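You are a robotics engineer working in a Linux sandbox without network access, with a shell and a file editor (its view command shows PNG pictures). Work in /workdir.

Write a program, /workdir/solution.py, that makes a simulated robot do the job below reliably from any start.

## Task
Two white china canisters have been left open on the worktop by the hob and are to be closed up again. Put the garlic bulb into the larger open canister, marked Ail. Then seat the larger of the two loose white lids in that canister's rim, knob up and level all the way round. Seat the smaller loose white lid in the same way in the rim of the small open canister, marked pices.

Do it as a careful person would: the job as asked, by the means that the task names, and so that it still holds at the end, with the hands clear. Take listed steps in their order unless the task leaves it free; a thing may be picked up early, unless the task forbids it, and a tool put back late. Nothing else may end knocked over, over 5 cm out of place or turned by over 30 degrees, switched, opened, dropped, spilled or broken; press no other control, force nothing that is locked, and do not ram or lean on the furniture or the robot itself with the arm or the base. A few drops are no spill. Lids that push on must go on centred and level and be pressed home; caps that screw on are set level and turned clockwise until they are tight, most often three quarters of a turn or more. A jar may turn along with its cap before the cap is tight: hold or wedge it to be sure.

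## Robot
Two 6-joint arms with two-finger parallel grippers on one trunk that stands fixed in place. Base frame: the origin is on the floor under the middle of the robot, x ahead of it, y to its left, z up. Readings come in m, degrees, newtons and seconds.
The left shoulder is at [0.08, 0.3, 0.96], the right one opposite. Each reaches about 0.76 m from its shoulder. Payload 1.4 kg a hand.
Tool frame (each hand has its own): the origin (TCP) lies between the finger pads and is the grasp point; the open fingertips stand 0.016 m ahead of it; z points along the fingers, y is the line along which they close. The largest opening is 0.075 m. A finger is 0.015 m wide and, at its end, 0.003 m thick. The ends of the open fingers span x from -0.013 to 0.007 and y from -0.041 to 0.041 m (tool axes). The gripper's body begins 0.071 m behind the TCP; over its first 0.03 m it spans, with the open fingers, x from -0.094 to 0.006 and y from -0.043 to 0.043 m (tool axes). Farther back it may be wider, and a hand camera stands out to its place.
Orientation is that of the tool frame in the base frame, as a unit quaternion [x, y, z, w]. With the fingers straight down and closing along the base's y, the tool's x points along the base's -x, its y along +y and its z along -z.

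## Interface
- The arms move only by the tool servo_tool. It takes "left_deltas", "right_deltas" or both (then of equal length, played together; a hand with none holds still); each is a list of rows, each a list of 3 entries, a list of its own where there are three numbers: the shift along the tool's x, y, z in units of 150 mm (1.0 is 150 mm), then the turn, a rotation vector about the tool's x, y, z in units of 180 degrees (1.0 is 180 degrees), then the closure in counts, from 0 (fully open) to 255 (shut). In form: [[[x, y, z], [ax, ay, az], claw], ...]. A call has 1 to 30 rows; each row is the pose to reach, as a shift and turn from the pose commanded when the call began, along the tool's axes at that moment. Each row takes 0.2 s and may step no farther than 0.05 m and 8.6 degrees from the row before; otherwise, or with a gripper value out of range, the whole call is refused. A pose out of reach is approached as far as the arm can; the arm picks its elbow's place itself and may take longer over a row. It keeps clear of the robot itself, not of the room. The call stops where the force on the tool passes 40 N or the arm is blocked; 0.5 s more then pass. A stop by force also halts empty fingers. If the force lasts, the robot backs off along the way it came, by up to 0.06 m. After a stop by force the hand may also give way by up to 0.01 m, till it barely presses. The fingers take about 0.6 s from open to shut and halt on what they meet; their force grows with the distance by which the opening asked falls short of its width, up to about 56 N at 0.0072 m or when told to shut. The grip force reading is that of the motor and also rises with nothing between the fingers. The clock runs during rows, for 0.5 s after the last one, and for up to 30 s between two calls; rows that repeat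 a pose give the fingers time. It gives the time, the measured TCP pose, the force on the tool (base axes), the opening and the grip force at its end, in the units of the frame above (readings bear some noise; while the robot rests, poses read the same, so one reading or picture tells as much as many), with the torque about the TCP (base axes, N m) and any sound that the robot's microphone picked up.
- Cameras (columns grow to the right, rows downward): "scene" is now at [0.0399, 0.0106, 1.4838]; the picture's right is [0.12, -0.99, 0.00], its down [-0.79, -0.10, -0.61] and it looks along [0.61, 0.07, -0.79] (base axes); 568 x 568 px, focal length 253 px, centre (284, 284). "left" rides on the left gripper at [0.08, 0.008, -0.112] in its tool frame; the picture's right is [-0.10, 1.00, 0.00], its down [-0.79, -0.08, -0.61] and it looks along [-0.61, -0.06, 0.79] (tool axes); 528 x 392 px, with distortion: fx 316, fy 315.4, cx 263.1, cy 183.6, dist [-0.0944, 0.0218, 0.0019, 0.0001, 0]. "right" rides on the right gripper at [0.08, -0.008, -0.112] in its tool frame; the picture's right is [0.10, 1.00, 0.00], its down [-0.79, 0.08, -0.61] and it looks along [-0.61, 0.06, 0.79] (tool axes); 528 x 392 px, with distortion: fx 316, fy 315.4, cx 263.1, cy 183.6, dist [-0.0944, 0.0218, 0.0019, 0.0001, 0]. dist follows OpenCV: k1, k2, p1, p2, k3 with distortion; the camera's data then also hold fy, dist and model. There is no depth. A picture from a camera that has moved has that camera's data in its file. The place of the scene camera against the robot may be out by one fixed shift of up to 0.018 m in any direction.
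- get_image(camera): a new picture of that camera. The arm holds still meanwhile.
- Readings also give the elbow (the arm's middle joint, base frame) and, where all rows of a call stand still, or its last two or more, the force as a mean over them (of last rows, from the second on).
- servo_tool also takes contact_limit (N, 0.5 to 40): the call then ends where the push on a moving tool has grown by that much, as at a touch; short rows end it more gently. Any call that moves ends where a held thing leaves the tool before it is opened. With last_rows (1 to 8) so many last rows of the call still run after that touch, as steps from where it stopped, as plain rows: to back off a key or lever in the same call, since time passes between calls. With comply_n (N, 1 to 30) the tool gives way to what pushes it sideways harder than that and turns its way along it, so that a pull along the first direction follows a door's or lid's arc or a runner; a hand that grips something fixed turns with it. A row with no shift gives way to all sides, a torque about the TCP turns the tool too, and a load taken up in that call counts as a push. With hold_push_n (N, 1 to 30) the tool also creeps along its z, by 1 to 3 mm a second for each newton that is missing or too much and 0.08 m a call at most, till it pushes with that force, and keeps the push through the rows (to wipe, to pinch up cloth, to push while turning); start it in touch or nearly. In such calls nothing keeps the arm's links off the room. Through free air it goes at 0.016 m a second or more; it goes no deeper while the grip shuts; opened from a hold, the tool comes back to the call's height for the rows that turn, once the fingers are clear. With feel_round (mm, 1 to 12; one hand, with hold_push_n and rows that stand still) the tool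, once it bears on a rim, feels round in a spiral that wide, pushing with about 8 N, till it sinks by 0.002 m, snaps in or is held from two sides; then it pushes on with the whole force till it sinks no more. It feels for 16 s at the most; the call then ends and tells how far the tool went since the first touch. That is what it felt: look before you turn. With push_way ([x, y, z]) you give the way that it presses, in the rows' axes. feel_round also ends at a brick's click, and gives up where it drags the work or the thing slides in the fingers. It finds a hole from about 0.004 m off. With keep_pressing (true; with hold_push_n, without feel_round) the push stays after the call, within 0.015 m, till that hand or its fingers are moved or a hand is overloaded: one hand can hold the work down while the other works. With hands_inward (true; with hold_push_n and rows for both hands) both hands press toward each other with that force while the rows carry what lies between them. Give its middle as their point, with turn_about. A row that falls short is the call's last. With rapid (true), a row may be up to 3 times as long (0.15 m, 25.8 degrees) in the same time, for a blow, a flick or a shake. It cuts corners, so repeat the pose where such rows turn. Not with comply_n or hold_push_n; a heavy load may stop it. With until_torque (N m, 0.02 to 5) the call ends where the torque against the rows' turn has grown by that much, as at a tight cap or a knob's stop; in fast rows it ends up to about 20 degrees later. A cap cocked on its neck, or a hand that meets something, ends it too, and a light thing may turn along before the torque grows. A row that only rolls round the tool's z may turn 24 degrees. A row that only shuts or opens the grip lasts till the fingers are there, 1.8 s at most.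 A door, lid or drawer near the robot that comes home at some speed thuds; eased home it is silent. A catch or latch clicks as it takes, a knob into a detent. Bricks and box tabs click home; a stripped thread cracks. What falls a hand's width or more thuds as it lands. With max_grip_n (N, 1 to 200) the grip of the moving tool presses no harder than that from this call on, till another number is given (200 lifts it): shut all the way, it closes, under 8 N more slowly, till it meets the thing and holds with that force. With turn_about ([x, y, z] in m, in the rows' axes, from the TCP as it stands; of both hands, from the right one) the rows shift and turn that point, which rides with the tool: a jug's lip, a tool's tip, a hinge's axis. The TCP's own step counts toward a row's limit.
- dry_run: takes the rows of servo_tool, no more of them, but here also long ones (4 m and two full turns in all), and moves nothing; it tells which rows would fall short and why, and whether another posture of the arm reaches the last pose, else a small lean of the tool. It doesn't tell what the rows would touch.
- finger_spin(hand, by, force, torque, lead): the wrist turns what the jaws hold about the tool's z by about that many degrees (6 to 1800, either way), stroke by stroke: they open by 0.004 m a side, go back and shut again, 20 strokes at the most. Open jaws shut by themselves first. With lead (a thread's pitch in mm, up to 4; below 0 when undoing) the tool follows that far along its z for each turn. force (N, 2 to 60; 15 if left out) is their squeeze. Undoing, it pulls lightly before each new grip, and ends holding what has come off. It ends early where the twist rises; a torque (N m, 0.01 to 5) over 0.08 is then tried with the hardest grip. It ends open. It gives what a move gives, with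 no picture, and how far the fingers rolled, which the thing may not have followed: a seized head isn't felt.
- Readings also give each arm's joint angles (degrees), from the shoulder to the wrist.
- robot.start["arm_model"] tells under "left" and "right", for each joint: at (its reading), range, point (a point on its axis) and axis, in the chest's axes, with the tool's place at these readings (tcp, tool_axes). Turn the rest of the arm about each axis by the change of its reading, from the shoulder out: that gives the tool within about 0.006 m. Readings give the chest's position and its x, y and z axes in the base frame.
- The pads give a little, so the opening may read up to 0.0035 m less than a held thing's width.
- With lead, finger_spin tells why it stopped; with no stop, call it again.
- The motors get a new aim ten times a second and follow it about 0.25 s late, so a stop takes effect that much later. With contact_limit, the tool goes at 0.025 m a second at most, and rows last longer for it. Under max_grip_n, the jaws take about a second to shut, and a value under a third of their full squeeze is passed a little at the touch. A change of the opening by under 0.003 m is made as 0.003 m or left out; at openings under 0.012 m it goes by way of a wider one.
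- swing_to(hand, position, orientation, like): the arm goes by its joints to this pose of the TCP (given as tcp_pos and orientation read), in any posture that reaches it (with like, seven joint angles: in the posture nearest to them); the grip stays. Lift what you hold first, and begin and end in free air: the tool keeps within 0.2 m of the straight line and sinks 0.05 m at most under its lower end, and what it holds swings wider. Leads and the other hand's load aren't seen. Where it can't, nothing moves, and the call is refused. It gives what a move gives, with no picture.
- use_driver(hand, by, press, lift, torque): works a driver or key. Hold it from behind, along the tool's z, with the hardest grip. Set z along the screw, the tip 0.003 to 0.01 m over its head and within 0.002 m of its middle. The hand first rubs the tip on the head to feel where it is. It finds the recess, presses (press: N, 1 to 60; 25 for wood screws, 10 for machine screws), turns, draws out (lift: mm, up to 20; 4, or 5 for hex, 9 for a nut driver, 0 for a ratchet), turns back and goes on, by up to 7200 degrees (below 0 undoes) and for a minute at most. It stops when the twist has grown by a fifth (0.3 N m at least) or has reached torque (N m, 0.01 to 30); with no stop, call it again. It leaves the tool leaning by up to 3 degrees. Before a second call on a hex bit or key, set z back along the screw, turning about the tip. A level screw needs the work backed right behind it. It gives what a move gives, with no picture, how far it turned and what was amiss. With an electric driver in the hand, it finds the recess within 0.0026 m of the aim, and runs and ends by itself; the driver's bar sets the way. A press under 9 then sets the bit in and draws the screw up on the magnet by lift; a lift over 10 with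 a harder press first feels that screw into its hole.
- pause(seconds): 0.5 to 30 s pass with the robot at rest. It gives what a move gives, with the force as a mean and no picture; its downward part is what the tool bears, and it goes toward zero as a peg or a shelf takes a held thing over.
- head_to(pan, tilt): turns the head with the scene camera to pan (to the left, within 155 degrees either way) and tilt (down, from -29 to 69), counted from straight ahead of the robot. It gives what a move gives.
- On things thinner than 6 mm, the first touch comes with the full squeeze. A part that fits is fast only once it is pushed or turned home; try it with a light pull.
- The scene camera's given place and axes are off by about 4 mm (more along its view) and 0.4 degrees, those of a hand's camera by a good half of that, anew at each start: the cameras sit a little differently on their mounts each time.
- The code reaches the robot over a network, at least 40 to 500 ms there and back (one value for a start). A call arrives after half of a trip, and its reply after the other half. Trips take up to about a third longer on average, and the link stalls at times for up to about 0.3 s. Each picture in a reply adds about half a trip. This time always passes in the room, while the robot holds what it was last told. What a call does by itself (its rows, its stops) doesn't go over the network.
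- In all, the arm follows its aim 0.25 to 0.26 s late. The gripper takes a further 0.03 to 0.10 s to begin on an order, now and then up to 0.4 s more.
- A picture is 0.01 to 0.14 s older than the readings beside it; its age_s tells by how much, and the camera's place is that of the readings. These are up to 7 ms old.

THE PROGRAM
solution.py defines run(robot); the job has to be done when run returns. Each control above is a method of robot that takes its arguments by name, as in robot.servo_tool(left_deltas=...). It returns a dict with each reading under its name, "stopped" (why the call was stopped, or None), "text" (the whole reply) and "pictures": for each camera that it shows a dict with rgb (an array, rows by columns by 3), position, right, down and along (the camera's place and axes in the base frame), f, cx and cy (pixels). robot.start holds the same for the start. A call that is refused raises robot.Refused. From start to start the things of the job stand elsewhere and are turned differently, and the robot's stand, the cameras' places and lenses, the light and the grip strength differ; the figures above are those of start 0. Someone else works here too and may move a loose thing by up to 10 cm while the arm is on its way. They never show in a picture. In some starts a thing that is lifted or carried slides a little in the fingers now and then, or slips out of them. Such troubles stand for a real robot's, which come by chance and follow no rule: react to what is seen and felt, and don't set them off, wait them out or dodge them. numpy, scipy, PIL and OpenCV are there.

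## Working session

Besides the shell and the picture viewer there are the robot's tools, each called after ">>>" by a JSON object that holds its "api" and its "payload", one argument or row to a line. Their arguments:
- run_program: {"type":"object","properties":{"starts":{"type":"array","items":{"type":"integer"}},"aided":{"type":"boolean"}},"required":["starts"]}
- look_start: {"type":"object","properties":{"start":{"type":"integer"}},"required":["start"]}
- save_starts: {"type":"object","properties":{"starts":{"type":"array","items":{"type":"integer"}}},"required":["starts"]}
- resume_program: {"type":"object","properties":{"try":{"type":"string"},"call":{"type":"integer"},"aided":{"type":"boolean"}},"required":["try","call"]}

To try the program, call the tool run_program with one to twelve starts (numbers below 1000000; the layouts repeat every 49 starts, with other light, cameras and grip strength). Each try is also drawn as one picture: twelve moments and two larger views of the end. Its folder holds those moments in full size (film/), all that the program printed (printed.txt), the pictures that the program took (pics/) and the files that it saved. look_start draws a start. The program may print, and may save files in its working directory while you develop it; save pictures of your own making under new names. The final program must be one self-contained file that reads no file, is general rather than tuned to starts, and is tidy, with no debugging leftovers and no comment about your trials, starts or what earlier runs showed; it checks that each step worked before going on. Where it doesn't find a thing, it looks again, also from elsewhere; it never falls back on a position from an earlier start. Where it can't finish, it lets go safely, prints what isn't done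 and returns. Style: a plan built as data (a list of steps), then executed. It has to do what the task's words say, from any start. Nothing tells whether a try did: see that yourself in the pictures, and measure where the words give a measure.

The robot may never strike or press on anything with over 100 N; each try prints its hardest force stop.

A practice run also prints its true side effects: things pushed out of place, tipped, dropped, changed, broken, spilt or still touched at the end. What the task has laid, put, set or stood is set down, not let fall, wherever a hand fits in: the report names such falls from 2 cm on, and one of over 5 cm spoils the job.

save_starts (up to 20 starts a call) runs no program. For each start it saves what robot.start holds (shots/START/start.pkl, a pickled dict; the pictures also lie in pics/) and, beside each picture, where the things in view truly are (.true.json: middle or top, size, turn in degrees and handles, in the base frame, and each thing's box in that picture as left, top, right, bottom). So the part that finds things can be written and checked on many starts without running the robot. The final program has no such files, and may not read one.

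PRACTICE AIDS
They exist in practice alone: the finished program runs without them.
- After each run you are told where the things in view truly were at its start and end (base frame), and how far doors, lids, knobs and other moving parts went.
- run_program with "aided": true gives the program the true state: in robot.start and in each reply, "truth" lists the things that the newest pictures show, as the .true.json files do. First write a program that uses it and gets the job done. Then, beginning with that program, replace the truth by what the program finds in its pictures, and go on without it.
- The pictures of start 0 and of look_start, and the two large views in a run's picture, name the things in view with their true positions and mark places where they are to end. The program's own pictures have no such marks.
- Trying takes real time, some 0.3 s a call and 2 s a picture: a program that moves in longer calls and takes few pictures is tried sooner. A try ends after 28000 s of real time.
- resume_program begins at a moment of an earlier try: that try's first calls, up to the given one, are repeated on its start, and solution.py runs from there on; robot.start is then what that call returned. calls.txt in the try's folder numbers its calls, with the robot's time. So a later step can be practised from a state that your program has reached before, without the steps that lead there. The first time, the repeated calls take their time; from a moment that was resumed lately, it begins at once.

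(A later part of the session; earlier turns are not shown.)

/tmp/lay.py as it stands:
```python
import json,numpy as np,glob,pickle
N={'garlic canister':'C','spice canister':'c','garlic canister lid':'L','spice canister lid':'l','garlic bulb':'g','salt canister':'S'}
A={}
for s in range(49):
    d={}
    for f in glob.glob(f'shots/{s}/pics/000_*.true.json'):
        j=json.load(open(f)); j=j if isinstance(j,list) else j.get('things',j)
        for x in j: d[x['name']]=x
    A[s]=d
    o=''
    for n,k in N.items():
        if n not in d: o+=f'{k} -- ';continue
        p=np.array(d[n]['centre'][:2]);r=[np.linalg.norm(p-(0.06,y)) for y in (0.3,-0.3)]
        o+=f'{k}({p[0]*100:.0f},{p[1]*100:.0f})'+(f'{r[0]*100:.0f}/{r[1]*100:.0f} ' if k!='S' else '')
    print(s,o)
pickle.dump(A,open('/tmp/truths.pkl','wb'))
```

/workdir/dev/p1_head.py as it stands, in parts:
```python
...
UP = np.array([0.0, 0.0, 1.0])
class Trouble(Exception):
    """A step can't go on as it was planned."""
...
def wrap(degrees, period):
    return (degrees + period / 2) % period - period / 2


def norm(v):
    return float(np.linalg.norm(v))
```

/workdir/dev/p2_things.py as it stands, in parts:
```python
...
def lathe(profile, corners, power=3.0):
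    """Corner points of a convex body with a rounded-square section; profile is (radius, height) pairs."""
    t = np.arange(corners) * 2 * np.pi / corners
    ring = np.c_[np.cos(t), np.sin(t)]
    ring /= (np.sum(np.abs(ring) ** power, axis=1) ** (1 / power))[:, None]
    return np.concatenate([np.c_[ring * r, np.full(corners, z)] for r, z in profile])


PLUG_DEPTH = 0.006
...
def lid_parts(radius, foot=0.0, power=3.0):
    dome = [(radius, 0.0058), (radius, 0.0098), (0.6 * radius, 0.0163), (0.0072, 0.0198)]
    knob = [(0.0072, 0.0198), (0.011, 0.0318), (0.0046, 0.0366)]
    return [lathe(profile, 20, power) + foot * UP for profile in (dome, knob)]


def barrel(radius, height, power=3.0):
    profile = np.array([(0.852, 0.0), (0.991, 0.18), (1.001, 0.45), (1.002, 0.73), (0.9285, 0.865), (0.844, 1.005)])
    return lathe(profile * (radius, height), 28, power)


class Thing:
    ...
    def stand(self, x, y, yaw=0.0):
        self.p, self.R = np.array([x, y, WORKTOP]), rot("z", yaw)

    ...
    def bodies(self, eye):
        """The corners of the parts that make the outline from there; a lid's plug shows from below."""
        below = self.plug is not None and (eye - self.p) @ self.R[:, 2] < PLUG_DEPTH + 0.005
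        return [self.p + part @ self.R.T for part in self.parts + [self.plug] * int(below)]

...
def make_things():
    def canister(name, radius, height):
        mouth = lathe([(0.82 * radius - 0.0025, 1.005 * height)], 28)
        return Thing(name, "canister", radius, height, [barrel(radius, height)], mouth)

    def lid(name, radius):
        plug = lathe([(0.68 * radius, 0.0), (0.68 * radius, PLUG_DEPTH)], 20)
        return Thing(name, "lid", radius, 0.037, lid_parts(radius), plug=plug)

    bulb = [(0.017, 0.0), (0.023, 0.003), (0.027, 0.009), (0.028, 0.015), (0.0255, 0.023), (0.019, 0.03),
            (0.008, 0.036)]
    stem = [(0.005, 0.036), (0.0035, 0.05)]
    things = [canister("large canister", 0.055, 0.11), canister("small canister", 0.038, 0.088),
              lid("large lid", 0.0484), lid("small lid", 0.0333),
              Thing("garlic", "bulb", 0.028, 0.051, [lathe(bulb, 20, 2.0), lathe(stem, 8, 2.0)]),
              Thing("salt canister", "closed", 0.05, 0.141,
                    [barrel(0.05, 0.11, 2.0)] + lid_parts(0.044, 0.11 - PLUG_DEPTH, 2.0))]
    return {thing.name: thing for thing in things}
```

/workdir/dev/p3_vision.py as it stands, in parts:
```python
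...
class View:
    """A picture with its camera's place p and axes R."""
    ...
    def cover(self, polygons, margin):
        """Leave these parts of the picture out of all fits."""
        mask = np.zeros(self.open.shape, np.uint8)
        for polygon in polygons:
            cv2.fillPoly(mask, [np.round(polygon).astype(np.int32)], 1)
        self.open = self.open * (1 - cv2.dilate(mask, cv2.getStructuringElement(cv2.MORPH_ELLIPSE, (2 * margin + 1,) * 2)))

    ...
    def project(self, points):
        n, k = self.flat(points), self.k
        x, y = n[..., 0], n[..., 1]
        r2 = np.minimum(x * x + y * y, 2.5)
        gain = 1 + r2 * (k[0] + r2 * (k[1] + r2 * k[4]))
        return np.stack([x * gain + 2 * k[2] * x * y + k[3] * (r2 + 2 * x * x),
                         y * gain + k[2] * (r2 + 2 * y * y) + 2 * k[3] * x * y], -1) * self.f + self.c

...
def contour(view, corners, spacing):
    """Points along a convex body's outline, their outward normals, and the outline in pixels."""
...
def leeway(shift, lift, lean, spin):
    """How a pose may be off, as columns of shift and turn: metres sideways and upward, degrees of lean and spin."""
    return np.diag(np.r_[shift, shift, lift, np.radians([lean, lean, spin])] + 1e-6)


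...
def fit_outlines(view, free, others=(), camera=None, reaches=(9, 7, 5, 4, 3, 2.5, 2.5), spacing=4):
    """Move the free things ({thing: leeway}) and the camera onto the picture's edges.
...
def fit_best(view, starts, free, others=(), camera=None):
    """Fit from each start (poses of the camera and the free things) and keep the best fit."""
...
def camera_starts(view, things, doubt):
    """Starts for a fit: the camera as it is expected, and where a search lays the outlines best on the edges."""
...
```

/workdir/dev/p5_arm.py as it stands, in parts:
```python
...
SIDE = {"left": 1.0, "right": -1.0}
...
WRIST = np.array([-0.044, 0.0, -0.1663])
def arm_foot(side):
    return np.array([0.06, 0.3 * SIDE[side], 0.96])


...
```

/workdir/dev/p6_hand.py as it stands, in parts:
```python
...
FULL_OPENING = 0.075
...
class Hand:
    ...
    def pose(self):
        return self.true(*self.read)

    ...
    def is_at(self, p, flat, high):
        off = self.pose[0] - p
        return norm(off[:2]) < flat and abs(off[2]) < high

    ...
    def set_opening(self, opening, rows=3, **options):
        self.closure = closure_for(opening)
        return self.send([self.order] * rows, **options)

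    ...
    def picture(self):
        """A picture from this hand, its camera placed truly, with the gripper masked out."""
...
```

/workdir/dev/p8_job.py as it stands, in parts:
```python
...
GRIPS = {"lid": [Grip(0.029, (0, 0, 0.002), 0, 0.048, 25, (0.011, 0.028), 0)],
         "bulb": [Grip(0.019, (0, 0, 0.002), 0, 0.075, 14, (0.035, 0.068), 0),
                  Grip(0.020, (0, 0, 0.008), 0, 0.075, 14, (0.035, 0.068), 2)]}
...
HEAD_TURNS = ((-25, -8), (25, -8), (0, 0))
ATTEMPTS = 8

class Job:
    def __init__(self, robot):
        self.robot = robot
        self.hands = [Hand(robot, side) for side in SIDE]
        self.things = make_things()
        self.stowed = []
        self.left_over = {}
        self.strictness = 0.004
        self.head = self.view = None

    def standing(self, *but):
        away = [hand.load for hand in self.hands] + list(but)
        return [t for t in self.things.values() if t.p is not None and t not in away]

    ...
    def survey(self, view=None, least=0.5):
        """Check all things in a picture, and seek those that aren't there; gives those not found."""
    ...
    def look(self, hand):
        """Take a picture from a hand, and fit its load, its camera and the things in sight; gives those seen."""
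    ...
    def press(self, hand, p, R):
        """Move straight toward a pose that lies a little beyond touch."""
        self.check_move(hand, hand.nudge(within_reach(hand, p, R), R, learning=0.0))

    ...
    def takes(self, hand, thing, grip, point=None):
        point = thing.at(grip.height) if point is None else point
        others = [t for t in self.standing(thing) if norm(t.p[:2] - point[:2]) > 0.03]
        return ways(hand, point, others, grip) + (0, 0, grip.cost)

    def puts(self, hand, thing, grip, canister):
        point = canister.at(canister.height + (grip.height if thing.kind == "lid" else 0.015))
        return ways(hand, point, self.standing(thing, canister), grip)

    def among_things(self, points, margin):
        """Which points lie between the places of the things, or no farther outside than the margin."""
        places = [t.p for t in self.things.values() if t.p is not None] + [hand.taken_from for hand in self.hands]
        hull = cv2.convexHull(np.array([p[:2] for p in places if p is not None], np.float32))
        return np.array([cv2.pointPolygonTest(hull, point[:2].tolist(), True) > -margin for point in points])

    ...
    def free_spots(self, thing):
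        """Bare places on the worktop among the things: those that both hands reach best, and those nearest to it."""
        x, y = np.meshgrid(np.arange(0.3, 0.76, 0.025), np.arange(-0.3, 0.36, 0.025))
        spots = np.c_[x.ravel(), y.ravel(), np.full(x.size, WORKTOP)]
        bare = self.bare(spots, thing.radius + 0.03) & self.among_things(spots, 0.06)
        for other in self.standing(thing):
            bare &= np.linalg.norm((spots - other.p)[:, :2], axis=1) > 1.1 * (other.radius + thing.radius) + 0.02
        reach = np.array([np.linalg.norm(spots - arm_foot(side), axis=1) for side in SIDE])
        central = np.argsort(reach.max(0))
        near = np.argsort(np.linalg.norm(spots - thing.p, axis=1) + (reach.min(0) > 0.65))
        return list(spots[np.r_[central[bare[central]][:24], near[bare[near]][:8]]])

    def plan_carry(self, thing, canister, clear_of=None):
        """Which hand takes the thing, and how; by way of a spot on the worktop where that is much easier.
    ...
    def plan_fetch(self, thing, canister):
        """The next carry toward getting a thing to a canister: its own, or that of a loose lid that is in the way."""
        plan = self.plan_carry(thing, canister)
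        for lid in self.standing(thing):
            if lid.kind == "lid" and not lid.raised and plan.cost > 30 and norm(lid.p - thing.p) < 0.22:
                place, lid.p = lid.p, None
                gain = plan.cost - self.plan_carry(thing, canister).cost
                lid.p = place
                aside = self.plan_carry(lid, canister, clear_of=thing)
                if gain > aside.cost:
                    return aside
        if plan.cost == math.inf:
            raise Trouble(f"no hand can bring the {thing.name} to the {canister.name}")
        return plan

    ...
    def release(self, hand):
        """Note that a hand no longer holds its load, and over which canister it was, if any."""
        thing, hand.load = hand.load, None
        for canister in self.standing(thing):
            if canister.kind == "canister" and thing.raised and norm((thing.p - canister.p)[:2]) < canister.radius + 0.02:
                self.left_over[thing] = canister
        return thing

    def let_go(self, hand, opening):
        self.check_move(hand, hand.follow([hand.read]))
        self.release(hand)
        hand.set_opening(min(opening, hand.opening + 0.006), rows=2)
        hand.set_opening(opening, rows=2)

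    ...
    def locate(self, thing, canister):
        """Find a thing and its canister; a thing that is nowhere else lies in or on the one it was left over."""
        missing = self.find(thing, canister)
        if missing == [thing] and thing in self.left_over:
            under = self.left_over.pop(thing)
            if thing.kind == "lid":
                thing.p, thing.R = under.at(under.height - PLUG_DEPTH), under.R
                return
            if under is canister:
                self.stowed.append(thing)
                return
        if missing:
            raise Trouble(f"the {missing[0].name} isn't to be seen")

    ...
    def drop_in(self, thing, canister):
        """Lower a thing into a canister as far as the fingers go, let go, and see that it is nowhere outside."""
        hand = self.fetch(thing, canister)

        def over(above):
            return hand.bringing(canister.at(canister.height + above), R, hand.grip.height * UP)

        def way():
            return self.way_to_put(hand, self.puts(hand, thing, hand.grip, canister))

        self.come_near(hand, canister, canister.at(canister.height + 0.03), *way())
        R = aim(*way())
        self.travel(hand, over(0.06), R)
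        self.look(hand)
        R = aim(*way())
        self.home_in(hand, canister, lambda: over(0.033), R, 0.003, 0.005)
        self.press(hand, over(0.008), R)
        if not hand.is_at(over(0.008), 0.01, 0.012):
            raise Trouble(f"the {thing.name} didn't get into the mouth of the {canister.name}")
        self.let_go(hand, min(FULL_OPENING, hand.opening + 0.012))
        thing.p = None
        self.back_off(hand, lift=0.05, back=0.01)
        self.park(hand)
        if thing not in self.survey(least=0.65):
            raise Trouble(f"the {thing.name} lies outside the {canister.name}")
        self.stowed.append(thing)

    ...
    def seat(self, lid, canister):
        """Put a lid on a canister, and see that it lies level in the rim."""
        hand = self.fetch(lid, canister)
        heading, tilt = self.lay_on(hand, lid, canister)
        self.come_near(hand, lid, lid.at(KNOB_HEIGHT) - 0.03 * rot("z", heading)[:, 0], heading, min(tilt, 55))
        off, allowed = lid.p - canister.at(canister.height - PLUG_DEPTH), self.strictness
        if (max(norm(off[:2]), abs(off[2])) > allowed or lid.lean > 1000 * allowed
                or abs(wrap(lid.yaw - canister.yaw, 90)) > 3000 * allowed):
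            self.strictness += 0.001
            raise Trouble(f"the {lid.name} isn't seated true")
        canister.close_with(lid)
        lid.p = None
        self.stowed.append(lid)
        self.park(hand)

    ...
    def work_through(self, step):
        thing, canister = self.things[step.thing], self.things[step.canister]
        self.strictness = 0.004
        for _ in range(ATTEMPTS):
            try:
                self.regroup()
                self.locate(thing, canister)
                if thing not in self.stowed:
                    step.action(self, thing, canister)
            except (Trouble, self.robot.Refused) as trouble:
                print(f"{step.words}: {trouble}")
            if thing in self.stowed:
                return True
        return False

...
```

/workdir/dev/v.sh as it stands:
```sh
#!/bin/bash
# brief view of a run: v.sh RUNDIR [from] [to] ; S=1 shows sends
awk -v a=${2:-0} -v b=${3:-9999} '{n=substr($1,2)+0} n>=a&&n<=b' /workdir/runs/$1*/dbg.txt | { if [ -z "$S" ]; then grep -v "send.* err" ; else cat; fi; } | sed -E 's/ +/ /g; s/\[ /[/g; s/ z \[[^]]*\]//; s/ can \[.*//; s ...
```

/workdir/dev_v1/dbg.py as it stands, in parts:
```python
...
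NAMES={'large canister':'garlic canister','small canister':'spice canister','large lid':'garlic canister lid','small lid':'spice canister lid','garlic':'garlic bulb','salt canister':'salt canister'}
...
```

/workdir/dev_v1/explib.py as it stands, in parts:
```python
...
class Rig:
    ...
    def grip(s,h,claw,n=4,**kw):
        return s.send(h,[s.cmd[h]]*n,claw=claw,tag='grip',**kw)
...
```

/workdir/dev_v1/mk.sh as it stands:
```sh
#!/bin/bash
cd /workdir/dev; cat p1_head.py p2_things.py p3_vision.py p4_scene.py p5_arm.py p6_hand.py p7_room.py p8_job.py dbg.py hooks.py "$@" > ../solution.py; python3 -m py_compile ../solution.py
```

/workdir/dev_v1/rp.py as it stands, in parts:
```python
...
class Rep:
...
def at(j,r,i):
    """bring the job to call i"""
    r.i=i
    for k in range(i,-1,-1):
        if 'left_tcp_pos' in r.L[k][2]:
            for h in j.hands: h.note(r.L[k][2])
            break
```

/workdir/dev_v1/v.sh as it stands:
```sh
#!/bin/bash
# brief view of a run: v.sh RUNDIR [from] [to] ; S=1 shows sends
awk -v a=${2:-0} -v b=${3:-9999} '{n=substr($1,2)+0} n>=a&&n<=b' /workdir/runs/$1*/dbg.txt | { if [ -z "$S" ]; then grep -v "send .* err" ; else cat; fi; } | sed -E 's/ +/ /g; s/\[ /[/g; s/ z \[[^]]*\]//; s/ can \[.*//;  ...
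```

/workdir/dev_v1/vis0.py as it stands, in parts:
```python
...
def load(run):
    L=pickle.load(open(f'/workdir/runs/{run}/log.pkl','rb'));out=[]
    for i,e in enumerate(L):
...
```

```bash
cd /workdir; cat dev/rp.py; sed -n 1,60p dev/dbg.py; ls /tmp/*.py
```

```text
"""helpers to replay logged pictures"""
import pickle,os,sys
import numpy as np
exec(open('/workdir/solution.py').read().split('def run(robot)')[0])
class Rep:
    Refused=Exception
    def __init__(s,run): s.L=pickle.load(open(f'/workdir/runs/{run}/log.pkl','rb'));s.start=s.L[0][2];s.i=0
    def get_image(s,camera): return s.L[s.i][2]
def at(j,r,i):
    """bring the job to call i"""
    r.i=i
    for k in range(i,-1,-1):
        if 'left_tcp_pos' in r.L[k][2]:
            for h in j.hands: h.note(r.L[k][2])
            break
import pickle
NAMES={'large canister':'garlic canister','small canister':'spice canister','large lid':'garlic canister lid','small lid':'spice canister lid','garlic':'garlic bulb','salt canister':'salt canister'}
np.set_printoptions(precision=1,suppress=True,linewidth=170)
class Spy:
    """records all calls"""
    def __init__(s,robot):
        s._r=robot;s.start=robot.start;s.Refused=robot.Refused;s.log=[('start',{},robot.start)];s.truth={};s.out=open('dbg.txt','w');s.n=0;s.t=0;s.see(robot.start)
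    def see(s,rep):
        for x in rep.get('truth',[]): s.truth[x['name']]=x
        s.t=rep.get('time',s.t)
    def __getattr__(s,name):
        def call(**k):
            rep=getattr(s._r,name)(**k);s.log.append((name,k,rep));s.see(rep);return rep
        return call
    def say(s,*a):
        print('[%d %.0fs]'%(len(s.log)-1,s.t),*a,file=s.out,flush=True)
    def tr(s,name):
        x=s.truth[NAMES[name]];return '%s yaw %d tilt %d z %s'%(x['centre'],x['yaw'],x['tilt'],x['foot_top_z'])
    def draw(s,view,things,tag):
        im=np.ascontiguousarray(view.rgb.astype(np.uint8));im[view.open<0.5]//=2
        im=cv2.resize(im,None,fx=2,fy=2,interpolation=cv2.INTER_CUBIC)
        for t,(P,N,_) in outlines(view,[t for t in things if t.p is not None],[],3).items():
            for u in view.project(P): cv2.circle(im,(int(u[0]*2+1),int(u[1]*2+1)),1,(255,0,0),-1)
        if view.rgb.shape[0]<500: im=im[::-1,::-1]
        cv2.imwrite('d%03d_%s.jpg'%(len(s.log)-1,tag.replace(' ','_')),im[...,::-1],[cv2.IMWRITE_JPEG_QUALITY,85])
    def save(s):
        pickle.dump(s.log,open('log.pkl','wb'));s.out.close()
/tmp/b.py
/tmp/b2.py
/tmp/b3.py
/tmp/bench.py
/tmp/c46.py
/tmp/calls.py
/tmp/f.py
/tmp/f2.py
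/tmp/fin.py
/tmp/held.py
/tmp/jerr.py
/tmp/kin0.py
/tmp/lag.py
/tmp/lay.py
/tmp/raw.py
/tmp/reach.py
/tmp/reach2.py
/tmp/reach3.py
/tmp/rect.py
/tmp/rl.py
/tmp/t1.py
/tmp/t2.py
/tmp/t_scene.py
/tmp/tab.py
```

```bash
cd /workdir; cat > /tmp/cal.py <<'E'
exec(open('/workdir/dev/rp.py').read())
exec(open('/workdir/dev/dbg.py').read())
import glob,copy
D=[]
for d in sorted(glob.glob('/workdir/runs/02[67]_*')):
    run=d.split('/')[-1]
    if run.endswith(('46','12')): continue
    r=Rep(run);j=Job(r);T={}
    for i,(n,k,rep) in enumerate(r.L):
        for x in rep.get('truth',[]): T[x['name']]=x
        if n!='get_image' or k['camera']=='scene': continue
        at(j,r,i);h=j.hands[k['camera']=='right']
        v=h.picture()
        for a,b in (('large lid','large canister'),('small lid','small canister')):
            now={x['name'] for x in rep['truth']}
            if NAMES[a] not in now or NAMES[b] not in now: continue
            x,y=T[NAMES[a]],T[NAMES[b]]
            if norm(np.array(x['centre'][:2])-y['centre'][:2])>.012 or norm(h.read[0]-x['centre'])>.13 or x['tilt']>1 or x['centre'][2]>y['foot_top_z'][1]+.035: continue
            for nm,t in j.things.items():
                t.p=None
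                if NAMES[nm] in T and nm!='garlic':
                    z=T[NAMES[nm]];t.stand(*z['centre'][:2],z['yaw']);t.p[2]=z['centre'][2]-z['size'][2]/2
                    if z['centre'][2]<.93 and t.kind=='lid': t.p[2]=.9
                    elif t.kind=='lid' and abs(t.p[2]-(1.004 if nm[0]=='l' else .982))<.0011: t.p[2]=1.004 if nm[0]=='l' else .982
            ts=j.standing();cam=leeway(.015,.015,3,3),h.pose[0]+h.pose[1]@WRIST,v.p,v.R
            free={t:leeway(.0003,0,0,.3) for t in ts}
            fit_best(v,camera_starts(v,ts,1.6),free,(),cam)
            if j.things[a].match<.7 or j.things[b].match<.6: continue
            v.rgb=v.soft=v.pale=v.wood=None;v.fine=v.fine.astype(np.float16);v.open=v.open.astype(np.uint8)
            D.append((run,i,a,b,h.opening<.03,v.__dict__,{t.name:(t.p,t.R) for t in ts},h.pose[0]+h.pose[1]@WRIST,np.array(x['centre'])-y['centre']))
print(len(D));pickle.dump(D,open('/tmp/cal.pkl','wb'))
E
OMP_NUM_THREADS=1 python3 /tmp/cal.py
```

```text
94
```

```bash
cd /workdir; cat > /tmp/cal2.py <<'E'
exec(open('/workdir/dev/rp.py').read())
np.set_printoptions(precision=2,suppress=True,linewidth=170)
D=pickle.load(open('/tmp/cal.pkl','rb'))
def test(tag,size,dl=0,dm=0,dc=0,dk=0,dh=0,dt=0):
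    out={True:[],False:[]}
    for run,i,a,b,held,vd,poses,piv,rel in D:
        if a[0]!=size: continue
        v=View.__new__(View);v.__dict__.update(vd);v.fine=v.fine.astype(np.float32);v.open=v.open.astype(np.float32)
        T=make_things();l,c=T[a],T[b]
        l.parts=lid_parts(l.radius+dl);l.parts[1]=l.parts[1]*(1+dk/.011,1+dk/.011,1)
        l.parts[0][40:60,2]+=dh
        c.mouth=lathe([(0.82*c.radius-.0025+dm,1.005*c.height)],28);c.parts=[barrel(c.radius+dc,c.height)]
        c.parts[0][-28:,:2]*=1+dt/(.844*c.radius)
        ts=[]
        for n,p in poses.items(): T[n].p,T[n].R=p;ts.append(T[n])
        free={t:leeway(.005,.003,4,5) if t.raised else leeway(.003,0,0,2) for t in ts}
        if held: ts.remove(l);v.cover([contour(v,body,9)[2] for body in l.bodies(v.p)][:0],4)
        fit_outlines(v,free,(),(leeway(.005,.005,1.2,1.2),piv,v.p,v.R),reaches=(3,2.5,2.5,2.5))
        e=(l.at(.0185)-c.at(c.height/2))-rel;w=v.R[:2,2]/norm(v.R[:2,2])
        out[bool(held)].append([-e[:2]@w*1000,-e[2]*1000,l.match,c.match])
    print(tag.ljust(12),size,*['%s n%d %s sd %.2f'%(k,len(x),np.mean(x,0),np.std(x,0)[0]) for k,x in out.items() if x])
if __name__=='__main__':
  for s in 'sl':
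    test('base',s)
    for k in ('dl','dm','dc','dk','dh','dt'):
        for x in (-.0004,.0004): test('%s %+.1f'%(k,x*1000),s,**{k:x})
E
OMP_NUM_THREADS=1 python3 /tmp/cal2.py
```

```text
base         s True n12 [ 0.67 -0.18  0.9   0.76] sd 1.01 False n31 [ 1.25 -0.37  0.88  0.9 ] sd 0.60
dl -0.4      s True n12 [ 1.86 -0.43  0.89  0.76] sd 1.24 False n31 [ 2.2  -0.55  0.88  0.89] sd 0.77
dl +0.4      s True n12 [-0.5   0.06  0.89  0.76] sd 0.75 False n31 [ 0.17 -0.18  0.87  0.9 ] sd 0.92
dm -0.4      s True n12 [ 0.45 -0.25  0.9   0.78] sd 0.92 False n31 [ 1.25 -0.37  0.88  0.9 ] sd 0.60
dm +0.4      s True n12 [ 0.89 -0.11  0.9   0.74] sd 1.05 False n31 [ 1.25 -0.37  0.88  0.9 ] sd 0.60
dc -0.4      s True n12 [-0.47  0.36  0.89  0.77] sd 0.93 False n31 [-0.04  0.04  0.88  0.89] sd 0.67
dc +0.4      s True n12 [ 1.83 -0.73  0.9   0.77] sd 0.95 False n31 [ 2.53 -0.8   0.88  0.89] sd 0.57
dk -0.4      s True n12 [ 0.74 -0.2   0.89  0.76] sd 0.97 False n31 [ 1.71 -0.44  0.86  0.9 ] sd 0.78
dk +0.4      s True n12 [ 0.64 -0.18  0.9   0.76] sd 1.03 False n31 [ 0.59 -0.32  0.88  0.89] sd 0.78
dh -0.4      s True n12 [ 0.68 -0.3   0.87  0.76] sd 0.97 False n31 [ 1.08 -0.42  0.87  0.89] sd 0.63
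dh +0.4      s True n12 [ 0.73 -0.06  0.88  0.76] sd 0.93 False n31 [ 1.42 -0.33  0.88  0.9 ] sd 0.67
dt -0.4      s True n12 [ 0.42 -0.01  0.9   0.75] sd 0.95 False n31 [ 1.28 -0.22  0.88  0.89] sd 0.65
dt +0.4      s True n12 [ 1.12 -0.42  0.9   0.75] sd 0.96 False n31 [ 1.27 -0.59  0.88  0.89] sd 0.65
base         l True n14 [-0.75 -0.14  0.89  0.84] sd 0.93 False n37 [ 0.66 -0.46  0.92  0.94] sd 0.84
dl -0.4      l True n14 [ 0.23 -0.29  0.88  0.84] sd 1.06 False n37 [ 1.46 -0.6   0.91  0.94] sd 0.81
dl +0.4      l True n14 [-1.38  0.01  0.89  0.85] sd 0.87 False n37 [-0.1  -0.31  0.91  0.94] sd 0.78
dm -0.4      l True n14 [-0.98 -0.16  0.89  0.84] sd 0.84 False n37 [ 0.66 -0.46  0.92  0.94] sd 0.84
dm +0.4      l True n14 [-0.57 -0.08  0.89  0.83] sd 1.03 False n37 [ 0.66 -0.46  0.92  0.94] sd 0.84
dc -0.4      l True n14 [-1.23  0.13  0.89  0.83] sd 0.71 False n37 [ 0.08 -0.32  0.91  0.94] sd 1.00
dc +0.4      l True n14 [-0.18 -0.39  0.89  0.84] sd 1.06 False n37 [ 1.33 -0.6   0.91  0.94] sd 0.78
dk -0.4      l True n14 [-0.71 -0.12  0.88  0.84] sd 0.82 False n37 [ 0.97 -0.53  0.89  0.95] sd 0.98
dk +0.4      l True n14 [-0.75 -0.13  0.89  0.84] sd 0.97 False n37 [ 0.2  -0.37  0.91  0.94] sd 0.80
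dh -0.4      l True n14 [-0.84 -0.28  0.87  0.84] sd 0.96 False n37 [ 0.59 -0.49  0.91  0.94] sd 0.75
dh +0.4      l True n14 [-0.54  0.04  0.88  0.84] sd 0.77 False n37 [ 0.74 -0.41  0.91  0.94] sd 0.78
dt -0.4      l True n14 [-0.74  0.    0.89  0.83] sd 0.69 False n37 [ 0.71 -0.4   0.91  0.94] sd 0.88
dt +0.4      l True n14 [-0.54 -0.27  0.89  0.82] sd 1.14 False n37 [ 0.68 -0.5   0.91  0.93] sd 0.68
```

```bash
cd /workdir; dev/v.sh 027_start19 0 36; python3 /tmp/lay.py | head -60
```

```text
[3 8s] survey lc(759,-128,62)0.92 sc(690,-7,28)0.86 ll(520,-98,26)0.98 sl(563,47,11)0.99 gg(740,193,-0)0.92 sc(911,-223,0)0.84
[5 17s] look left lc:0.65/0.15 sc:0.81/0.83 ll:0.69/1.00 sl:0.97/1.00 gg:0.93/0.56 sc:0.97/0.09 shift [6.9 -1.4 1.1] tilt 24 s42 
[8 25s] look right lc:0.90/0.64 sc:0.85/1.00 ll:0.98/1.00 sl:0.98/0.53 sc:0.93/0.07 shift [20.3 2.8 -5.9] tilt 19 s47 
[9 31s] TROUBLE no hand can bring the garlic to the large canister
[10 31s] survey lc(759,-128,61)0.92 sc(689,-6,28)0.86 ll(519,-98,25)0.98 sl(563,47,12)0.99 gg(740,193,0)0.92 sc(911,-223,-0)0.84
[10 31s] PLAN garlic cost 21.2 left grip 2/0 way [-9. 56.] off bearing 0 off axis -9 (array([62.5, -10. , 90. ]), 0)
[12 53s] look left sc?:0.42/0.11 gg:0.86/1.00 sc:0.68/0.50 shift [11.1 4.4 -1.9] tilt 56 s72 
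[14 57s] look left gg:0.73/1.00 sc:0.64/0.48 shift [11.4 4.5 -1.8] tilt 56 s32 
[16 61s] look left gg:0.81/1.00 sc?:0.45/0.34 shift [11.3 4.5 -1.8] tilt 56 s19 
[19 68s] look left sc:0.56/0.40 shift [11.3 4.5 -2.1] tilt 56 s10 LOAD 0.74 0.76 grip [-0.1 -0. 3.9] lean 0.2 yaw 0 TRUE [0.726, 0.189, 0.967] yaw -93 tilt 0
[19 68s] PUT [-35.3 56. ] tilt now 56
[23 86s] look left lc:0.57/0.61 sc:0.88/0.42 shift [9.4 1.1 -2.2] tilt 55 s6 LOAD 0.71 0.76 grip [-0.1 -0. 3.9] lean 1.2 yaw -26 TRUE [0.608, -0.102, 0.962] yaw -119 tilt 1
[26 93s] look left lc:0.79/0.46 sc:0.77/0.26 ll:0.68/0.05 shift [8.2 0.5 -3.4] tilt 57 s10 LOAD 0.73 0.76 grip [-0.1 -0. 3.9] lean 1.1 yaw -27 TRUE [0.617, -0.106, 0.938] yaw -120 tilt 1
[34 119s] survey lc(760,-127,61)0.92 sc(690,-5,26)0.86 ll(520,-97,25)0.98 sl(563,47,12)0.99 gg(625,-102,-27)0.92 sc(912,-223,0)0.84
[34 119s] PLAN garlic cost 4.8 right grip 2/0 way [31.3 46. ] off bearing 12 off axis -32 None
[36 126s] look right lc:0.86/0.64 sc:0.87/0.72 ll:0.99/0.28 sl:0.95/1.00 gg:0.73/1.00 sc:0.60/0.25 shift [22.5 -1. -9. ] tilt 38 s50 
0 C(58,-14)68/54 c(65,12)61/72 L(44,0)49/49 l(34,15)32/53 g(58,24)53/75 S(78,-14)
1 C(70,-0)70/70 c(56,22)50/72 L(55,-7)62/54 l(33,11)33/50 g(68,37)62/91 S -- 
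2 C(52,-10)61/51 c(52,14)49/63 L(43,2)46/49 l(35,12)34/51 g(63,29)57/82 S(75,-7)
3 C(63,-2)65/63 c(62,24)56/77 L(52,13)49/62 l(48,32)42/75 g(57,38)52/85 S -- 
4 C(65,-10)71/62 c(64,8)62/69 L(50,0)53/53 l(47,27)41/70 g(65,27)59/81 S -- 
5 C(78,-25)91/72 c(68,0)69/69 L(57,-5)62/57 l(51,13)48/62 g(68,15)63/76 S -- 
6 C(66,-19)78/61 c(68,7)67/72 L(60,-2)63/61 l(47,1)51/52 g(64,27)58/81 S -- 
7 C(65,-12)73/62 c(71,8)68/75 L(50,-4)56/52 l(39,9)39/51 g(49,17)45/63 S(79,-20)
8 C(66,-19)77/61 c(74,2)73/75 L(55,-9)62/53 l(61,8)60/67 g(77,20)71/87 S -- 
9 C(63,-21)77/58 c(64,6)63/68 L(57,-5)62/57 l(37,12)35/52 g(50,14)47/63 S(76,-16)
10 C(66,-10)72/63 c(61,9)59/67 L(52,-5)58/52 l(45,2)48/51 g(68,21)62/80 S(82,-17)
11 C(70,5)68/73 c(62,22)57/76 L(49,8)49/58 l(51,27)45/73 g(60,33)54/83 S -- 
12 C(56,-0)59/59 c(56,24)51/74 L(44,9)43/55 l(35,16)32/55 g(51,34)45/79 S -- 
13 C(64,-15)74/60 c(63,11)60/70 L(51,-4)56/52 l(50,16)46/63 g(64,31)58/84 S(81,-18)
14 C(58,-12)67/55 c(68,7)66/72 L(46,3)49/52 l(54,15)50/65 g(68,23)62/81 S -- 
15 C(50,-15)63/47 c(65,-2)67/65 L(54,1)56/57 l(41,14)38/56 g(67,9)65/72 S(58,-32)
16 C(64,-19)76/59 c(60,5)60/64 L(50,-6)57/50 l(52,14)49/64 g(48,23)43/68 S -- 
17 C(68,-14)76/64 c(67,9)65/73 L(50,-8)58/50 l(54,12)51/64 g(59,24)53/76 S -- 
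18 C(57,-3)61/58 c(60,15)56/70 L(44,5)46/52 l(38,14)36/55 g(49,23)44/68 S(75,-7)
19 C(75,-13)82/71 c(68,-1)69/69 L(51,-10)60/49 l(56,4)56/60 g(73,19)68/83 S -- 
20 C(70,2)69/71 c(61,16)57/71 L(48,-0)52/51 l(44,11)43/56 g(69,32)63/88 S -- 
21 C(68,-1)69/68 c(60,10)58/67 L(49,2)51/53 l(46,17)42/62 g(72,26)66/86 S -- 
22 C(59,-17)71/54 c(60,15)56/70 L(46,-1)51/49 l(36,11)36/51 g(66,40)61/92 S -- 
23 C(67,-10)73/64 c(66,16)62/76 L(59,3)59/62 l(44,10)42/55 g(65,33)59/86 S -- 
24 C(72,-8)76/70 c(74,10)71/78 L(50,3)51/55 l(56,17)51/68 g(71,29)65/88 S -- 
25 C(64,-5)68/63 c(68,18)63/79 L(48,3)50/53 l(42,20)38/62 g(51,30)45/75 S(80,-12)
26 C(53,-12)63/50 c(62,5)61/66 L(45,-1)50/48 l(39,19)35/59 g(54,32)48/78 S(77,-9)
27 C(60,-16)72/56 c(73,-3)75/73 L(52,10)50/62 l(54,21)49/70 g(76,11)72/81 S(67,-30)
28 C(65,-15)74/61 c(70,7)68/73 L(55,9)53/62 l(43,17)39/60 g(66,38)61/91 S -- 
29 C(65,-15)74/61 c(67,12)64/74 L(47,-5)54/48 l(48,14)45/61 g(57,26)52/76 S -- 
30 C(62,-15)72/58 c(58,10)56/66 L(53,-4)58/54 l(47,5)48/53 g(55,27)49/75 S -- 
31 C(72,-14)80/68 c(69,14)65/77 L(50,-4)56/51 l(53,19)48/68 g(71,40)65/95 S -- 
32 C(63,-18)75/59 c(68,-0)69/69 L(54,-6)60/53 l(38,11)37/52 g(73,18)68/83 S(82,-17)
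33 C(54,-15)66/50 c(65,2)65/67 L(52,0)55/55 l(38,11)37/52 g(58,12)55/67 S(58,-32)
34 C(60,-19)73/55 c(62,-1)64/64 L(48,-0)51/51 l(39,16)36/56 g(76,6)74/78 S(63,-35)
35 C(60,-6)64/59 c(65,18)61/76 L(50,9)49/59 l(42,22)37/64 g(61,34)55/85 S(75,-10)
36 C(66,-18)76/61 c(68,12)64/75 L(57,-4)61/57 l(43,2)46/49 g(73,29)67/89 S -- 
37 C(57,-14)67/54 c(55,9)53/62 L(46,-3)52/48 l(40,12)38/54 g(67,29)61/85 S(78,-14)
38 C(56,-8)63/54 c(59,16)54/70 L(44,2)48/50 l(37,9)38/50 g(49,29)43/73 S(75,-10)
39 C(74,-4)77/73 c(70,11)67/76 L(52,-5)58/52 l(56,12)53/66 g(74,22)68/86 S -- 
40 C(49,-29)73/43 c(62,-13)71/59 L(48,-4)54/49 l(60,16)56/71 g(71,14)67/79 S(63,-35)
41 C(62,-9)68/60 c(63,19)58/76 L(46,11)44/57 l(42,21)37/62 g(59,31)53/81 S -- 
42 C(73,-6)76/71 c(63,10)60/69 L(44,3)46/50 l(53,16)49/65 g(60,32)54/82 S -- 
43 C(59,-15)70/55 c(68,11)65/74 L(49,3)51/54 l(42,13)40/56 g(50,22)45/68 S(77,-15)
44 C(69,-14)77/65 c(69,17)64/78 L(51,7)51/58 l(33,13)32/51 g(58,25)53/76 S -- 
45 C(54,-14)65/50 c(64,14)60/72 L(47,-2)52/49 l(43,10)42/54 g(54,32)48/78 S(75,-17)
46 C(58,-19)71/53 c(71,-2)73/71 L(54,-1)57/56 l(67,22)62/80 g(79,8)76/82 S(73,-33)
47 C(59,-11)67/56 c(65,14)61/74 L(46,-2)51/48 l(32,11)32/49 g(53,31)47/77 S(76,-16)
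48 C(67,-8)72/65 c(63,9)61/69 L(49,-3)54/51 l(44,10)43/55 g(57,25)51/75 S(82,-17)
```

```bash
cd /workdir; cat dev/p1_head.py dev/p4_scene.py dev/p5_arm.py
```

```text
"""Put the garlic into its canister and seat the lids on the two open canisters."""
import itertools
import math
from collections import namedtuple

import cv2
import numpy as np
from scipy.linalg import block_diag
from scipy.spatial.transform import Rotation

WORKTOP = 0.9
UP = np.array([0.0, 0.0, 1.0])


class Trouble(Exception):
    """A step can't go on as it was planned."""


def rot(axis, degrees):
    c, s = math.cos(math.radians(degrees)), math.sin(math.radians(degrees))
    return np.array({"x": [[1, 0, 0], [0, c, -s], [0, s, c]],
                     "y": [[c, 0, s], [0, 1, 0], [-s, 0, c]],
                     "z": [[c, -s, 0], [s, c, 0], [0, 0, 1]]}[axis], float)


def turn(vector):
    return Rotation.from_rotvec(vector).as_matrix()


def turn_of(R):
    return Rotation.from_matrix(R).as_rotvec()


def angle_between(A, B):
    return math.degrees(math.acos(min(1.0, max(-1.0, (np.sum(A * B) - 1) / 2))))


def yaw_of(R):
    return math.degrees(math.atan2(R[1, 0] - R[0, 1], R[0, 0] + R[1, 1]))


def wrap(degrees, period):
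    return (degrees + period / 2) % period - period / 2


def norm(v):
    return float(np.linalg.norm(v))


# ---------------------------------------------------------------- finding things from the head

def likely_places(view, thing, count):
    """The places on the worktop where the picture looks most like this thing's white outline."""
    x, y = np.meshgrid(np.arange(0.22, 1.02, 0.008), np.arange(-0.52, 0.56, 0.008))
    feet = np.c_[x.ravel(), y.ravel(), np.full(x.size, WORKTOP)]
    middles = view.project(feet + 0.35 * thing.height * UP)
    bright = view.pale * np.minimum(view.rgb[..., 2] / 90, 1)
    hopeful = np.flatnonzero((sample(cv2.blur(bright, (7, 7)), middles) > 0.55) & (sample(view.open, middles) > 0.9))
    t = np.arange(24) * np.pi / 12
    ways = np.c_[np.cos(t), np.sin(t)]
    soft = view.fine[..., 2] - 0.3 * view.fine[..., 0]
    score = np.zeros(x.size, np.float32)
    for yaw in (0, 30, 60):
        for cells in np.array_split(hopeful, len(hopeful) // 1000 + 1):
            def edge(corners):
                uv = view.project(feet[cells, None] + corners @ rot("z", yaw).T)
                rim = np.take_along_axis(uv, np.argmax(uv @ ways.T, 1)[..., None], 1)
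                return np.concatenate([rim, (rim + np.roll(rim, 1, 1)) / 2], 1), np.r_[ways, ways + np.roll(ways, 1, 0)]
            rim, out = edge(np.concatenate(thing.parts[:2]) if thing.kind == "closed" else thing.parts[0])
            out = out / np.linalg.norm(out, axis=1)[:, None]
            value = np.clip((sample(soft, rim - 2 * out) - sample(soft, rim + 2 * out)) / 40, 0, 1).mean(1)
            inner = (rim + rim.mean(1, keepdims=True)) / 2
            value *= np.clip((sample(bright, inner).mean(1) - 0.5) / 0.25, 0, 1)
            if thing.mouth is not None:
                rim, _ = edge(thing.mouth)
                value *= 0.6 + np.clip((sample(view.rgb[..., 0], rim + out) - sample(view.rgb[..., 0], rim - 2.5 * out))
                                       / 30, 0, 1).mean(1)
            score[cells] = np.maximum(score[cells], value)
    grid = score.reshape(x.shape)
    peaks = np.flatnonzero((grid >= cv2.dilate(grid, np.ones((5, 5)))) & (grid > 0.15))
    return feet[peaks[np.argsort(-score[peaks])][:count], :2]


def appraise(view, thing):
    """How well a fitted thing explains its patch: edges, a white inside, and worktop round its foot."""
    points, normals, _ = contour(view, thing.p + thing.parts[0] @ thing.R.T, 2)
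    rim = view.project(points)
    inside = np.concatenate([rim.mean(0) + share * (rim - rim.mean(0)) for share in (0.3, 0.55, 0.8)])
    white = np.mean((sample(view.pale, inside) > 0.68) & (sample(view.rgb[..., 2], inside) > 70))
    low = points[:, 2] < thing.p[2] + 0.025
    footing = np.mean(sample(view.wood, rim[low] + 3.5 * normals[low]))
    return thing.match * white * min(1.0, 0.3 + 1.4 * footing)


def fit_from_head(view, thing, others, place):
    """Fit a thing near a place, from several turns; gives the pose that matches best."""
    best = None
    for yaw in (0, 30, 60) if thing.square else (0,):
        thing.stand(*place, yaw)
        fit_outlines(view, {thing: leeway(0.02, 0, 0, 40 * thing.square)}, others,
                     reaches=(3, 2.5, 2, 2), spacing=1.5)
        if best is None or thing.match > best[0]:
            best = thing.match, thing.shown, thing.p, thing.R
    thing.match, thing.shown, thing.p, thing.R = best


def still_there(view, thing, others):
    """Whether the picture shows a thing about where it is thought to be."""
    pose = thing.p, thing.R
    fit_outlines(view, {thing: leeway(0.005, 0, 0, 0)}, others, reaches=(3, 2.5, 2), spacing=1.5)
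    there = thing.match > 0.62 and thing.shown > 0.25 and norm(thing.p - pose[0]) < 0.009
    thing.p, thing.R = pose
    return there


def find_standing(view, wanted, known, least=0.5):
    """Find the wanted things on the worktop, each apart from those that are known; gives those found."""
    found = []
    rank = {"canister": 0, "closed": 1, "lid": 2, "bulb": 3}
    for thing in sorted(wanted, key=lambda t: (rank[t.kind], -t.radius)):
        others, before, best = known + found, (thing.p, thing.R), (least, None, None)
        for place in likely_places(view, thing, 8):
            if thing.name != "salt canister" and min(norm(place - (0.08, 0.3 * side)) for side in (-1, 1)) > 0.85:
                continue
            if any(norm(place - other.p[:2]) < 0.6 * (thing.radius + other.radius) for other in others):
                continue
            fit_from_head(view, thing, others, place)
            merit = appraise(view, thing) * min(1.0, thing.shown / 0.55)
            if merit > best[0]:
                best = merit, thing.p, thing.R
        thing.merit = best[0]
        thing.p, thing.R = before if best[1] is None else best[1:]
        if best[1] is not None:
            thing.yaw_doubt = 5.0
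            found.append(thing)
    return found


# ---------------------------------------------------------------- the arm's reach

SIDE = {"left": 1.0, "right": -1.0}
UPPER_ARM, FOREARM, FOREARM_BEND = 0.264, math.hypot(0.06, 0.245), math.atan2(0.06, 0.245)
WRIST_LINK = 0.074
WRIST = np.array([-0.044, 0.0, -0.1663])


def arm_foot(side):
    return np.array([0.06, 0.3 * SIDE[side], 0.96])


def bearing(side, point):
    way = np.asarray(point)[:2] - arm_foot(side)[:2]
    return math.degrees(math.atan2(way[1], way[0]))


def aim(heading, tilt, roll=0.0):
    """Tool axes with the fingers tilted from straight down toward the heading."""
    return rot("z", heading) @ rot("y", 180.0 - tilt) @ rot("z", roll)


def home_pose(side):
    p = np.array([0.33, 0.35 * SIDE[side], 1.10])
    return p, aim(bearing(side, p), 35)


def lookout_pose(side):
    p = np.array([0.38, 0.2 * SIDE[side], 1.12])
    return p, aim(bearing(side, p), 24)


def solve_arm(side, p, R):
    """For a tool pose: the joint angles, the places of elbow and wrist joint, and the reach to spare."""
    wrist = p + R @ WRIST
    swing = math.radians(bearing(side, wrist))
    out = np.array([math.cos(swing), math.sin(swing), 0.0])
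    across = np.array([-out[1], out[0], 0.0])
    sideways = float(R[:, 2] @ across)
    link = R[:, 2] - sideways * across
    link /= norm(link) + 1e-12
    shoulder, joint = arm_foot(side) + 0.02 * out, wrist - WRIST_LINK * link
    r, z = (joint - shoulder) @ out, joint[2] - shoulder[2]
    bend = math.acos(max(-1.0, min(1.0, (r * r + z * z - UPPER_ARM ** 2 - FOREARM ** 2) / (2 * UPPER_ARM * FOREARM))))
    lift = math.atan2(r, z) - math.atan2(FOREARM * math.sin(bend), UPPER_ARM + FOREARM * math.cos(bend))
    pitch = math.atan2(link @ out, link[2]) % (2 * math.pi)
    under = math.cos(pitch) * out - math.sin(pitch) * UP
    roll = math.atan2(-R[:, 1] @ under, R[:, 0] @ under)
    q = np.degrees([swing, lift, bend + FOREARM_BEND, pitch - lift - bend - FOREARM_BEND,
                    math.asin(max(-1.0, min(1.0, sideways))), roll])
    elbow = shoulder + UPPER_ARM * (math.sin(lift) * out + math.cos(lift) * UP)
    return q, (elbow, joint), UPPER_ARM + FOREARM - math.hypot(r, z)


def arm_pose(side, q):
    """The tool pose at joint angles as solve_arm gives them."""
    out = rot("z", q[0])[:, 0]
    lift, fore, pitch = np.radians(np.cumsum(q[1:4]))
    wrist = arm_foot(side) + 0.02 * out
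    for length, angle in ((UPPER_ARM, lift), (FOREARM, fore - FOREARM_BEND), (WRIST_LINK, pitch)):
        wrist = wrist + length * (math.sin(angle) * out + math.cos(angle) * UP)
    R = rot("z", q[0]) @ rot("y", math.degrees(pitch)) @ rot("x", -q[4]) @ rot("z", q[5])
    return wrist - R @ WRIST, R
```

```bash
cd /workdir/dev; python3 - <<'E'
import re
def sub(f,a,b):
    s=open(f).read();assert s.count(a)==1,(f,a,s.count(a));open(f,'w').write(s.replace(a,b))
sub('p2_things.py','canister("small canister", 0.038, 0.088)','canister("small canister", 0.0377, 0.088)')
sub('p2_things.py','lid("large lid", 0.0484), lid("small lid", 0.0333)','lid("large lid", 0.0485), lid("small lid", 0.0336)')
sub('p1_head.py','''    """A step can't go on as it was planned."""
''','''    """A step can't go on as it was planned."""


class DeadEnd(Trouble):
    """A trouble that another attempt will hardly get round."""
''')
f='p8_job.py'
sub(f,'''        self.press(hand, over(0.008), R)
        if not hand.is_at(over(0.008), 0.01, 0.012):
            raise Trouble(f"the {thing.name} didn't get into the mouth of the {canister.name}")
        self.let_go(hand, min(FULL_OPENING, hand.opening + 0.012))
        thing.p = None
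''','''        self.press(hand, over(0.012), R)
        if not hand.is_at(over(0.012), 0.01, 0.01):
            raise Trouble(f"the {thing.name} didn't get into the mouth of the {canister.name}")
        hand.set_opening(min(FULL_OPENING, hand.opening + 0.007))
        # Spread fingers can wedge in the mouth. Closing them frees them, and tells whether they are empty.
        hand.set_opening(0.02, rows=6)
        if hand.opening > hand.grip.widths[0]:
            raise Trouble(f"the {thing.name} is still between the fingers")
        self.release(hand).p = None
''')
sub(f,'''        off, allowed = lid.p - canister.at(canister.height - PLUG_DEPTH), self.strictness
        if (max(norm(off[:2]), abs(off[2])) > allowed or lid.lean > 1000 * allowed
                or abs(wrap(lid.yaw - canister.yaw, 90)) > 3000 * allowed):
            self.strictness += 0.001
''','''        off, twist = lid.p - canister.at(canister.height - PLUG_DEPTH), wrap(lid.yaw - canister.yaw, 90)
        if max(norm(off[:2]) / (0.003 + 0.05 * lid.radius), abs(off[2]) / 0.0035, lid.lean / 3.5, abs(twist) / 12) > self.slack:
            self.slack += 0.2
''')
sub(f,'''        self.strictness = 0.004
        self.head''','''        self.slack = 1.0
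        self.head''')
sub(f,'''        self.strictness = 0.004
        for _ in range(ATTEMPTS):
            try:''','''        self.slack, attempts = 1.0, ATTEMPTS
        while attempts > 0:
            try:''')
sub(f,'''                print(f"{step.words}: {trouble}")
''','''                print(f"{step.words}: {trouble}")
                attempts -= 3 if isinstance(trouble, DeadEnd) else 1
''')
sub(f,'ATTEMPTS = 8','ATTEMPTS = 9')
sub(f,'raise Trouble(f"no hand can','raise DeadEnd(f"no hand can')
sub(f,'''raise Trouble(f"the {missing[0].name} isn't''','''raise DeadEnd(f"the {missing[0].name} isn't''')
sub(f,'''        bare = self.bare(spots, thing.radius + 0.03) & self.among_things(spots, 0.06)
        for other in self.standing(thing):
            bare &= np.linalg.norm((spots - other.p)[:, :2], axis=1) > 1.1 * (other.radius + thing.radius) + 0.02
        reach = np.array([np.linalg.norm(spots - arm_foot(side), axis=1) for side in SIDE])
''','''        reach = np.array([np.linalg.norm(spots - arm_foot(side), axis=1) for side in SIDE])
        bare = self.bare(spots, thing.radius + 0.03) & self.among_things(spots, 0.06)
        bare |= self.bare(spots, thing.radius + 0.055) & self.among_things(spots, 0.13) & (reach.max(0) < 0.66)
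        for other in self.standing(thing):
            bare &= np.linalg.norm((spots - other.p)[:, :2], axis=1) > 1.1 * (other.radius + thing.radius) + 0.02
''')
E
./mk.sh; OMP_NUM_THREADS=1 timeout 500 python3 fake.py 19 12 2>&1 | tail -20
```

```text
19 cpu 22 t 18 calls 12 g 322 L 242/-35 l 137/-8 {'top': -0.013} put the garlic into the large canister: no hand can bring the garlic to the large canister
put the garlic into the large canister: no hand can bring the garlic to the large canister
put the garlic into the large canister: no hand can bring the garlic to the large canister
Not done: put the garlic into the large canister; seat the large lid on the large canister; seat the small lid on the small canister
12 cpu 16 t 130 calls 86 g 1 L 0/0 l 0/0 {'top': -0.015, 'fall garlic': 0.098} 
```

```bash
cd /workdir; cat > /tmp/p19.py <<'E'
exec(open('/workdir/dev/rp.py').read())
import time;exec(open('/workdir/dev/dbg.py').read())
run,upto=sys.argv[1],int(sys.argv[2])
r=Rep(run);j=Job(r)
for i,(n,k,rep) in enumerate(r.L[:upto+1]):
    if n=='get_image':
        at(j,r,i)
        if k['camera']=='scene': j.survey()
        else: j.look(j.hands[k['camera']=='right'])
at(j,r,upto)
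g,c=j.things['garlic'],j.things['large canister']
print([h.shift*1000 for h in j.hands],j.hands[0].head_error*1000)
for h in j.hands:
    for gr in GRIPS['bulb']:
        t=j.takes(h,g,gr);p=j.puts(h,g,gr,c);print(h.side,len(t),len(p),t[:,2].min() if len(t) else None,p[:,2].min() if len(p) else None)
S=j.free_spots(g);print(len(S),np.array(S)[:,:2].T*100)
for s in S[:12]: print(s*100,[ (len(t),t[:,2].min() if len(t) else None) for t in [j.takes(h,g,GRIPS['bulb'][0],s+.019*UP) for h in j.hands]])
print(j.plan_carry(g,c))
im=j.head.rgb.astype(np.uint8).copy();im[j.head.wood<.5]//=2
for s in S: cv2.circle(im,tuple(j.head.project(s).astype(int).tolist()),1,(255,0,0),-1)
cv2.imwrite('/tmp/m.png',cv2.resize(im[...,::-1],None,fx=1.6,fy=1.6))
E
OMP_NUM_THREADS=1 python3 /tmp/p19.py 027_start19 9
```

```text
[array([ 6.5, -1.6,  1.3]), array([20.5,  2.5, -5.5])] [11.8  0.4  0. ]
left 7 0 3.5628032225071657 None
left 10 0 3.460032719558782 None
right 0 58 None 3.909296022436728
right 0 63 None 3.4137918269033647
29 [[ 62.5  65.   65.   62.5  65.   67.5  62.5  65.   65.   67.5  70.   65.   67.5  70.   65.   72.5  67.5  70.   75.   75.   75.   67.5  67.5  67.5  65.   65.   67.5
   65.   62.5]
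 [ 12.5 -10.   10.  -15.   12.5  10.  -17.5 -15.   15.   12.5  10.  -17.5  15.   12.5 -20.   10.   17.5  15.    7.5  10.   12.5  17.5  15.   12.5  15.   12.5  10.
   10.   12.5]]
[62.5 12.5 90. ] [(101, np.float64(1.0186415531557937)), (0, None)]
[ 65. -10.  90.] [(0, None), (30, np.float64(2.1293986676146988))]
[65. 10. 90.] [(66, np.float64(0.8557438718129937)), (0, None)]
[ 62.5 -15.   90. ] [(0, None), (87, np.float64(0.8072102115933535))]
[65.  12.5 90. ] [(73, np.float64(0.8066468145125836)), (0, None)]
[67.5 10.  90. ] [(41, np.float64(0.8372539844883077)), (0, None)]
[ 62.5 -17.5  90. ] [(0, None), (95, np.float64(0.8070853159985791))]
[ 65. -15.  90.] [(0, None), (63, np.float64(0.8071566231052019))]
[65. 15. 90.] [(77, np.float64(0.8066619231661863)), (0, None)]
[67.5 12.5 90. ] [(47, np.float64(0.806651766003575)), (0, None)]
[70. 10. 90.] [(18, np.float64(2.9023068571453647)), (0, None)]
[ 65.  -17.5  90. ] [(0, None), (74, np.float64(0.807046265854455))]
Carry(cost=inf, thing=<__main__.Thing object at 0x7f5958e40d60>, hand=None, grip=None, way=None, spot=None)
```

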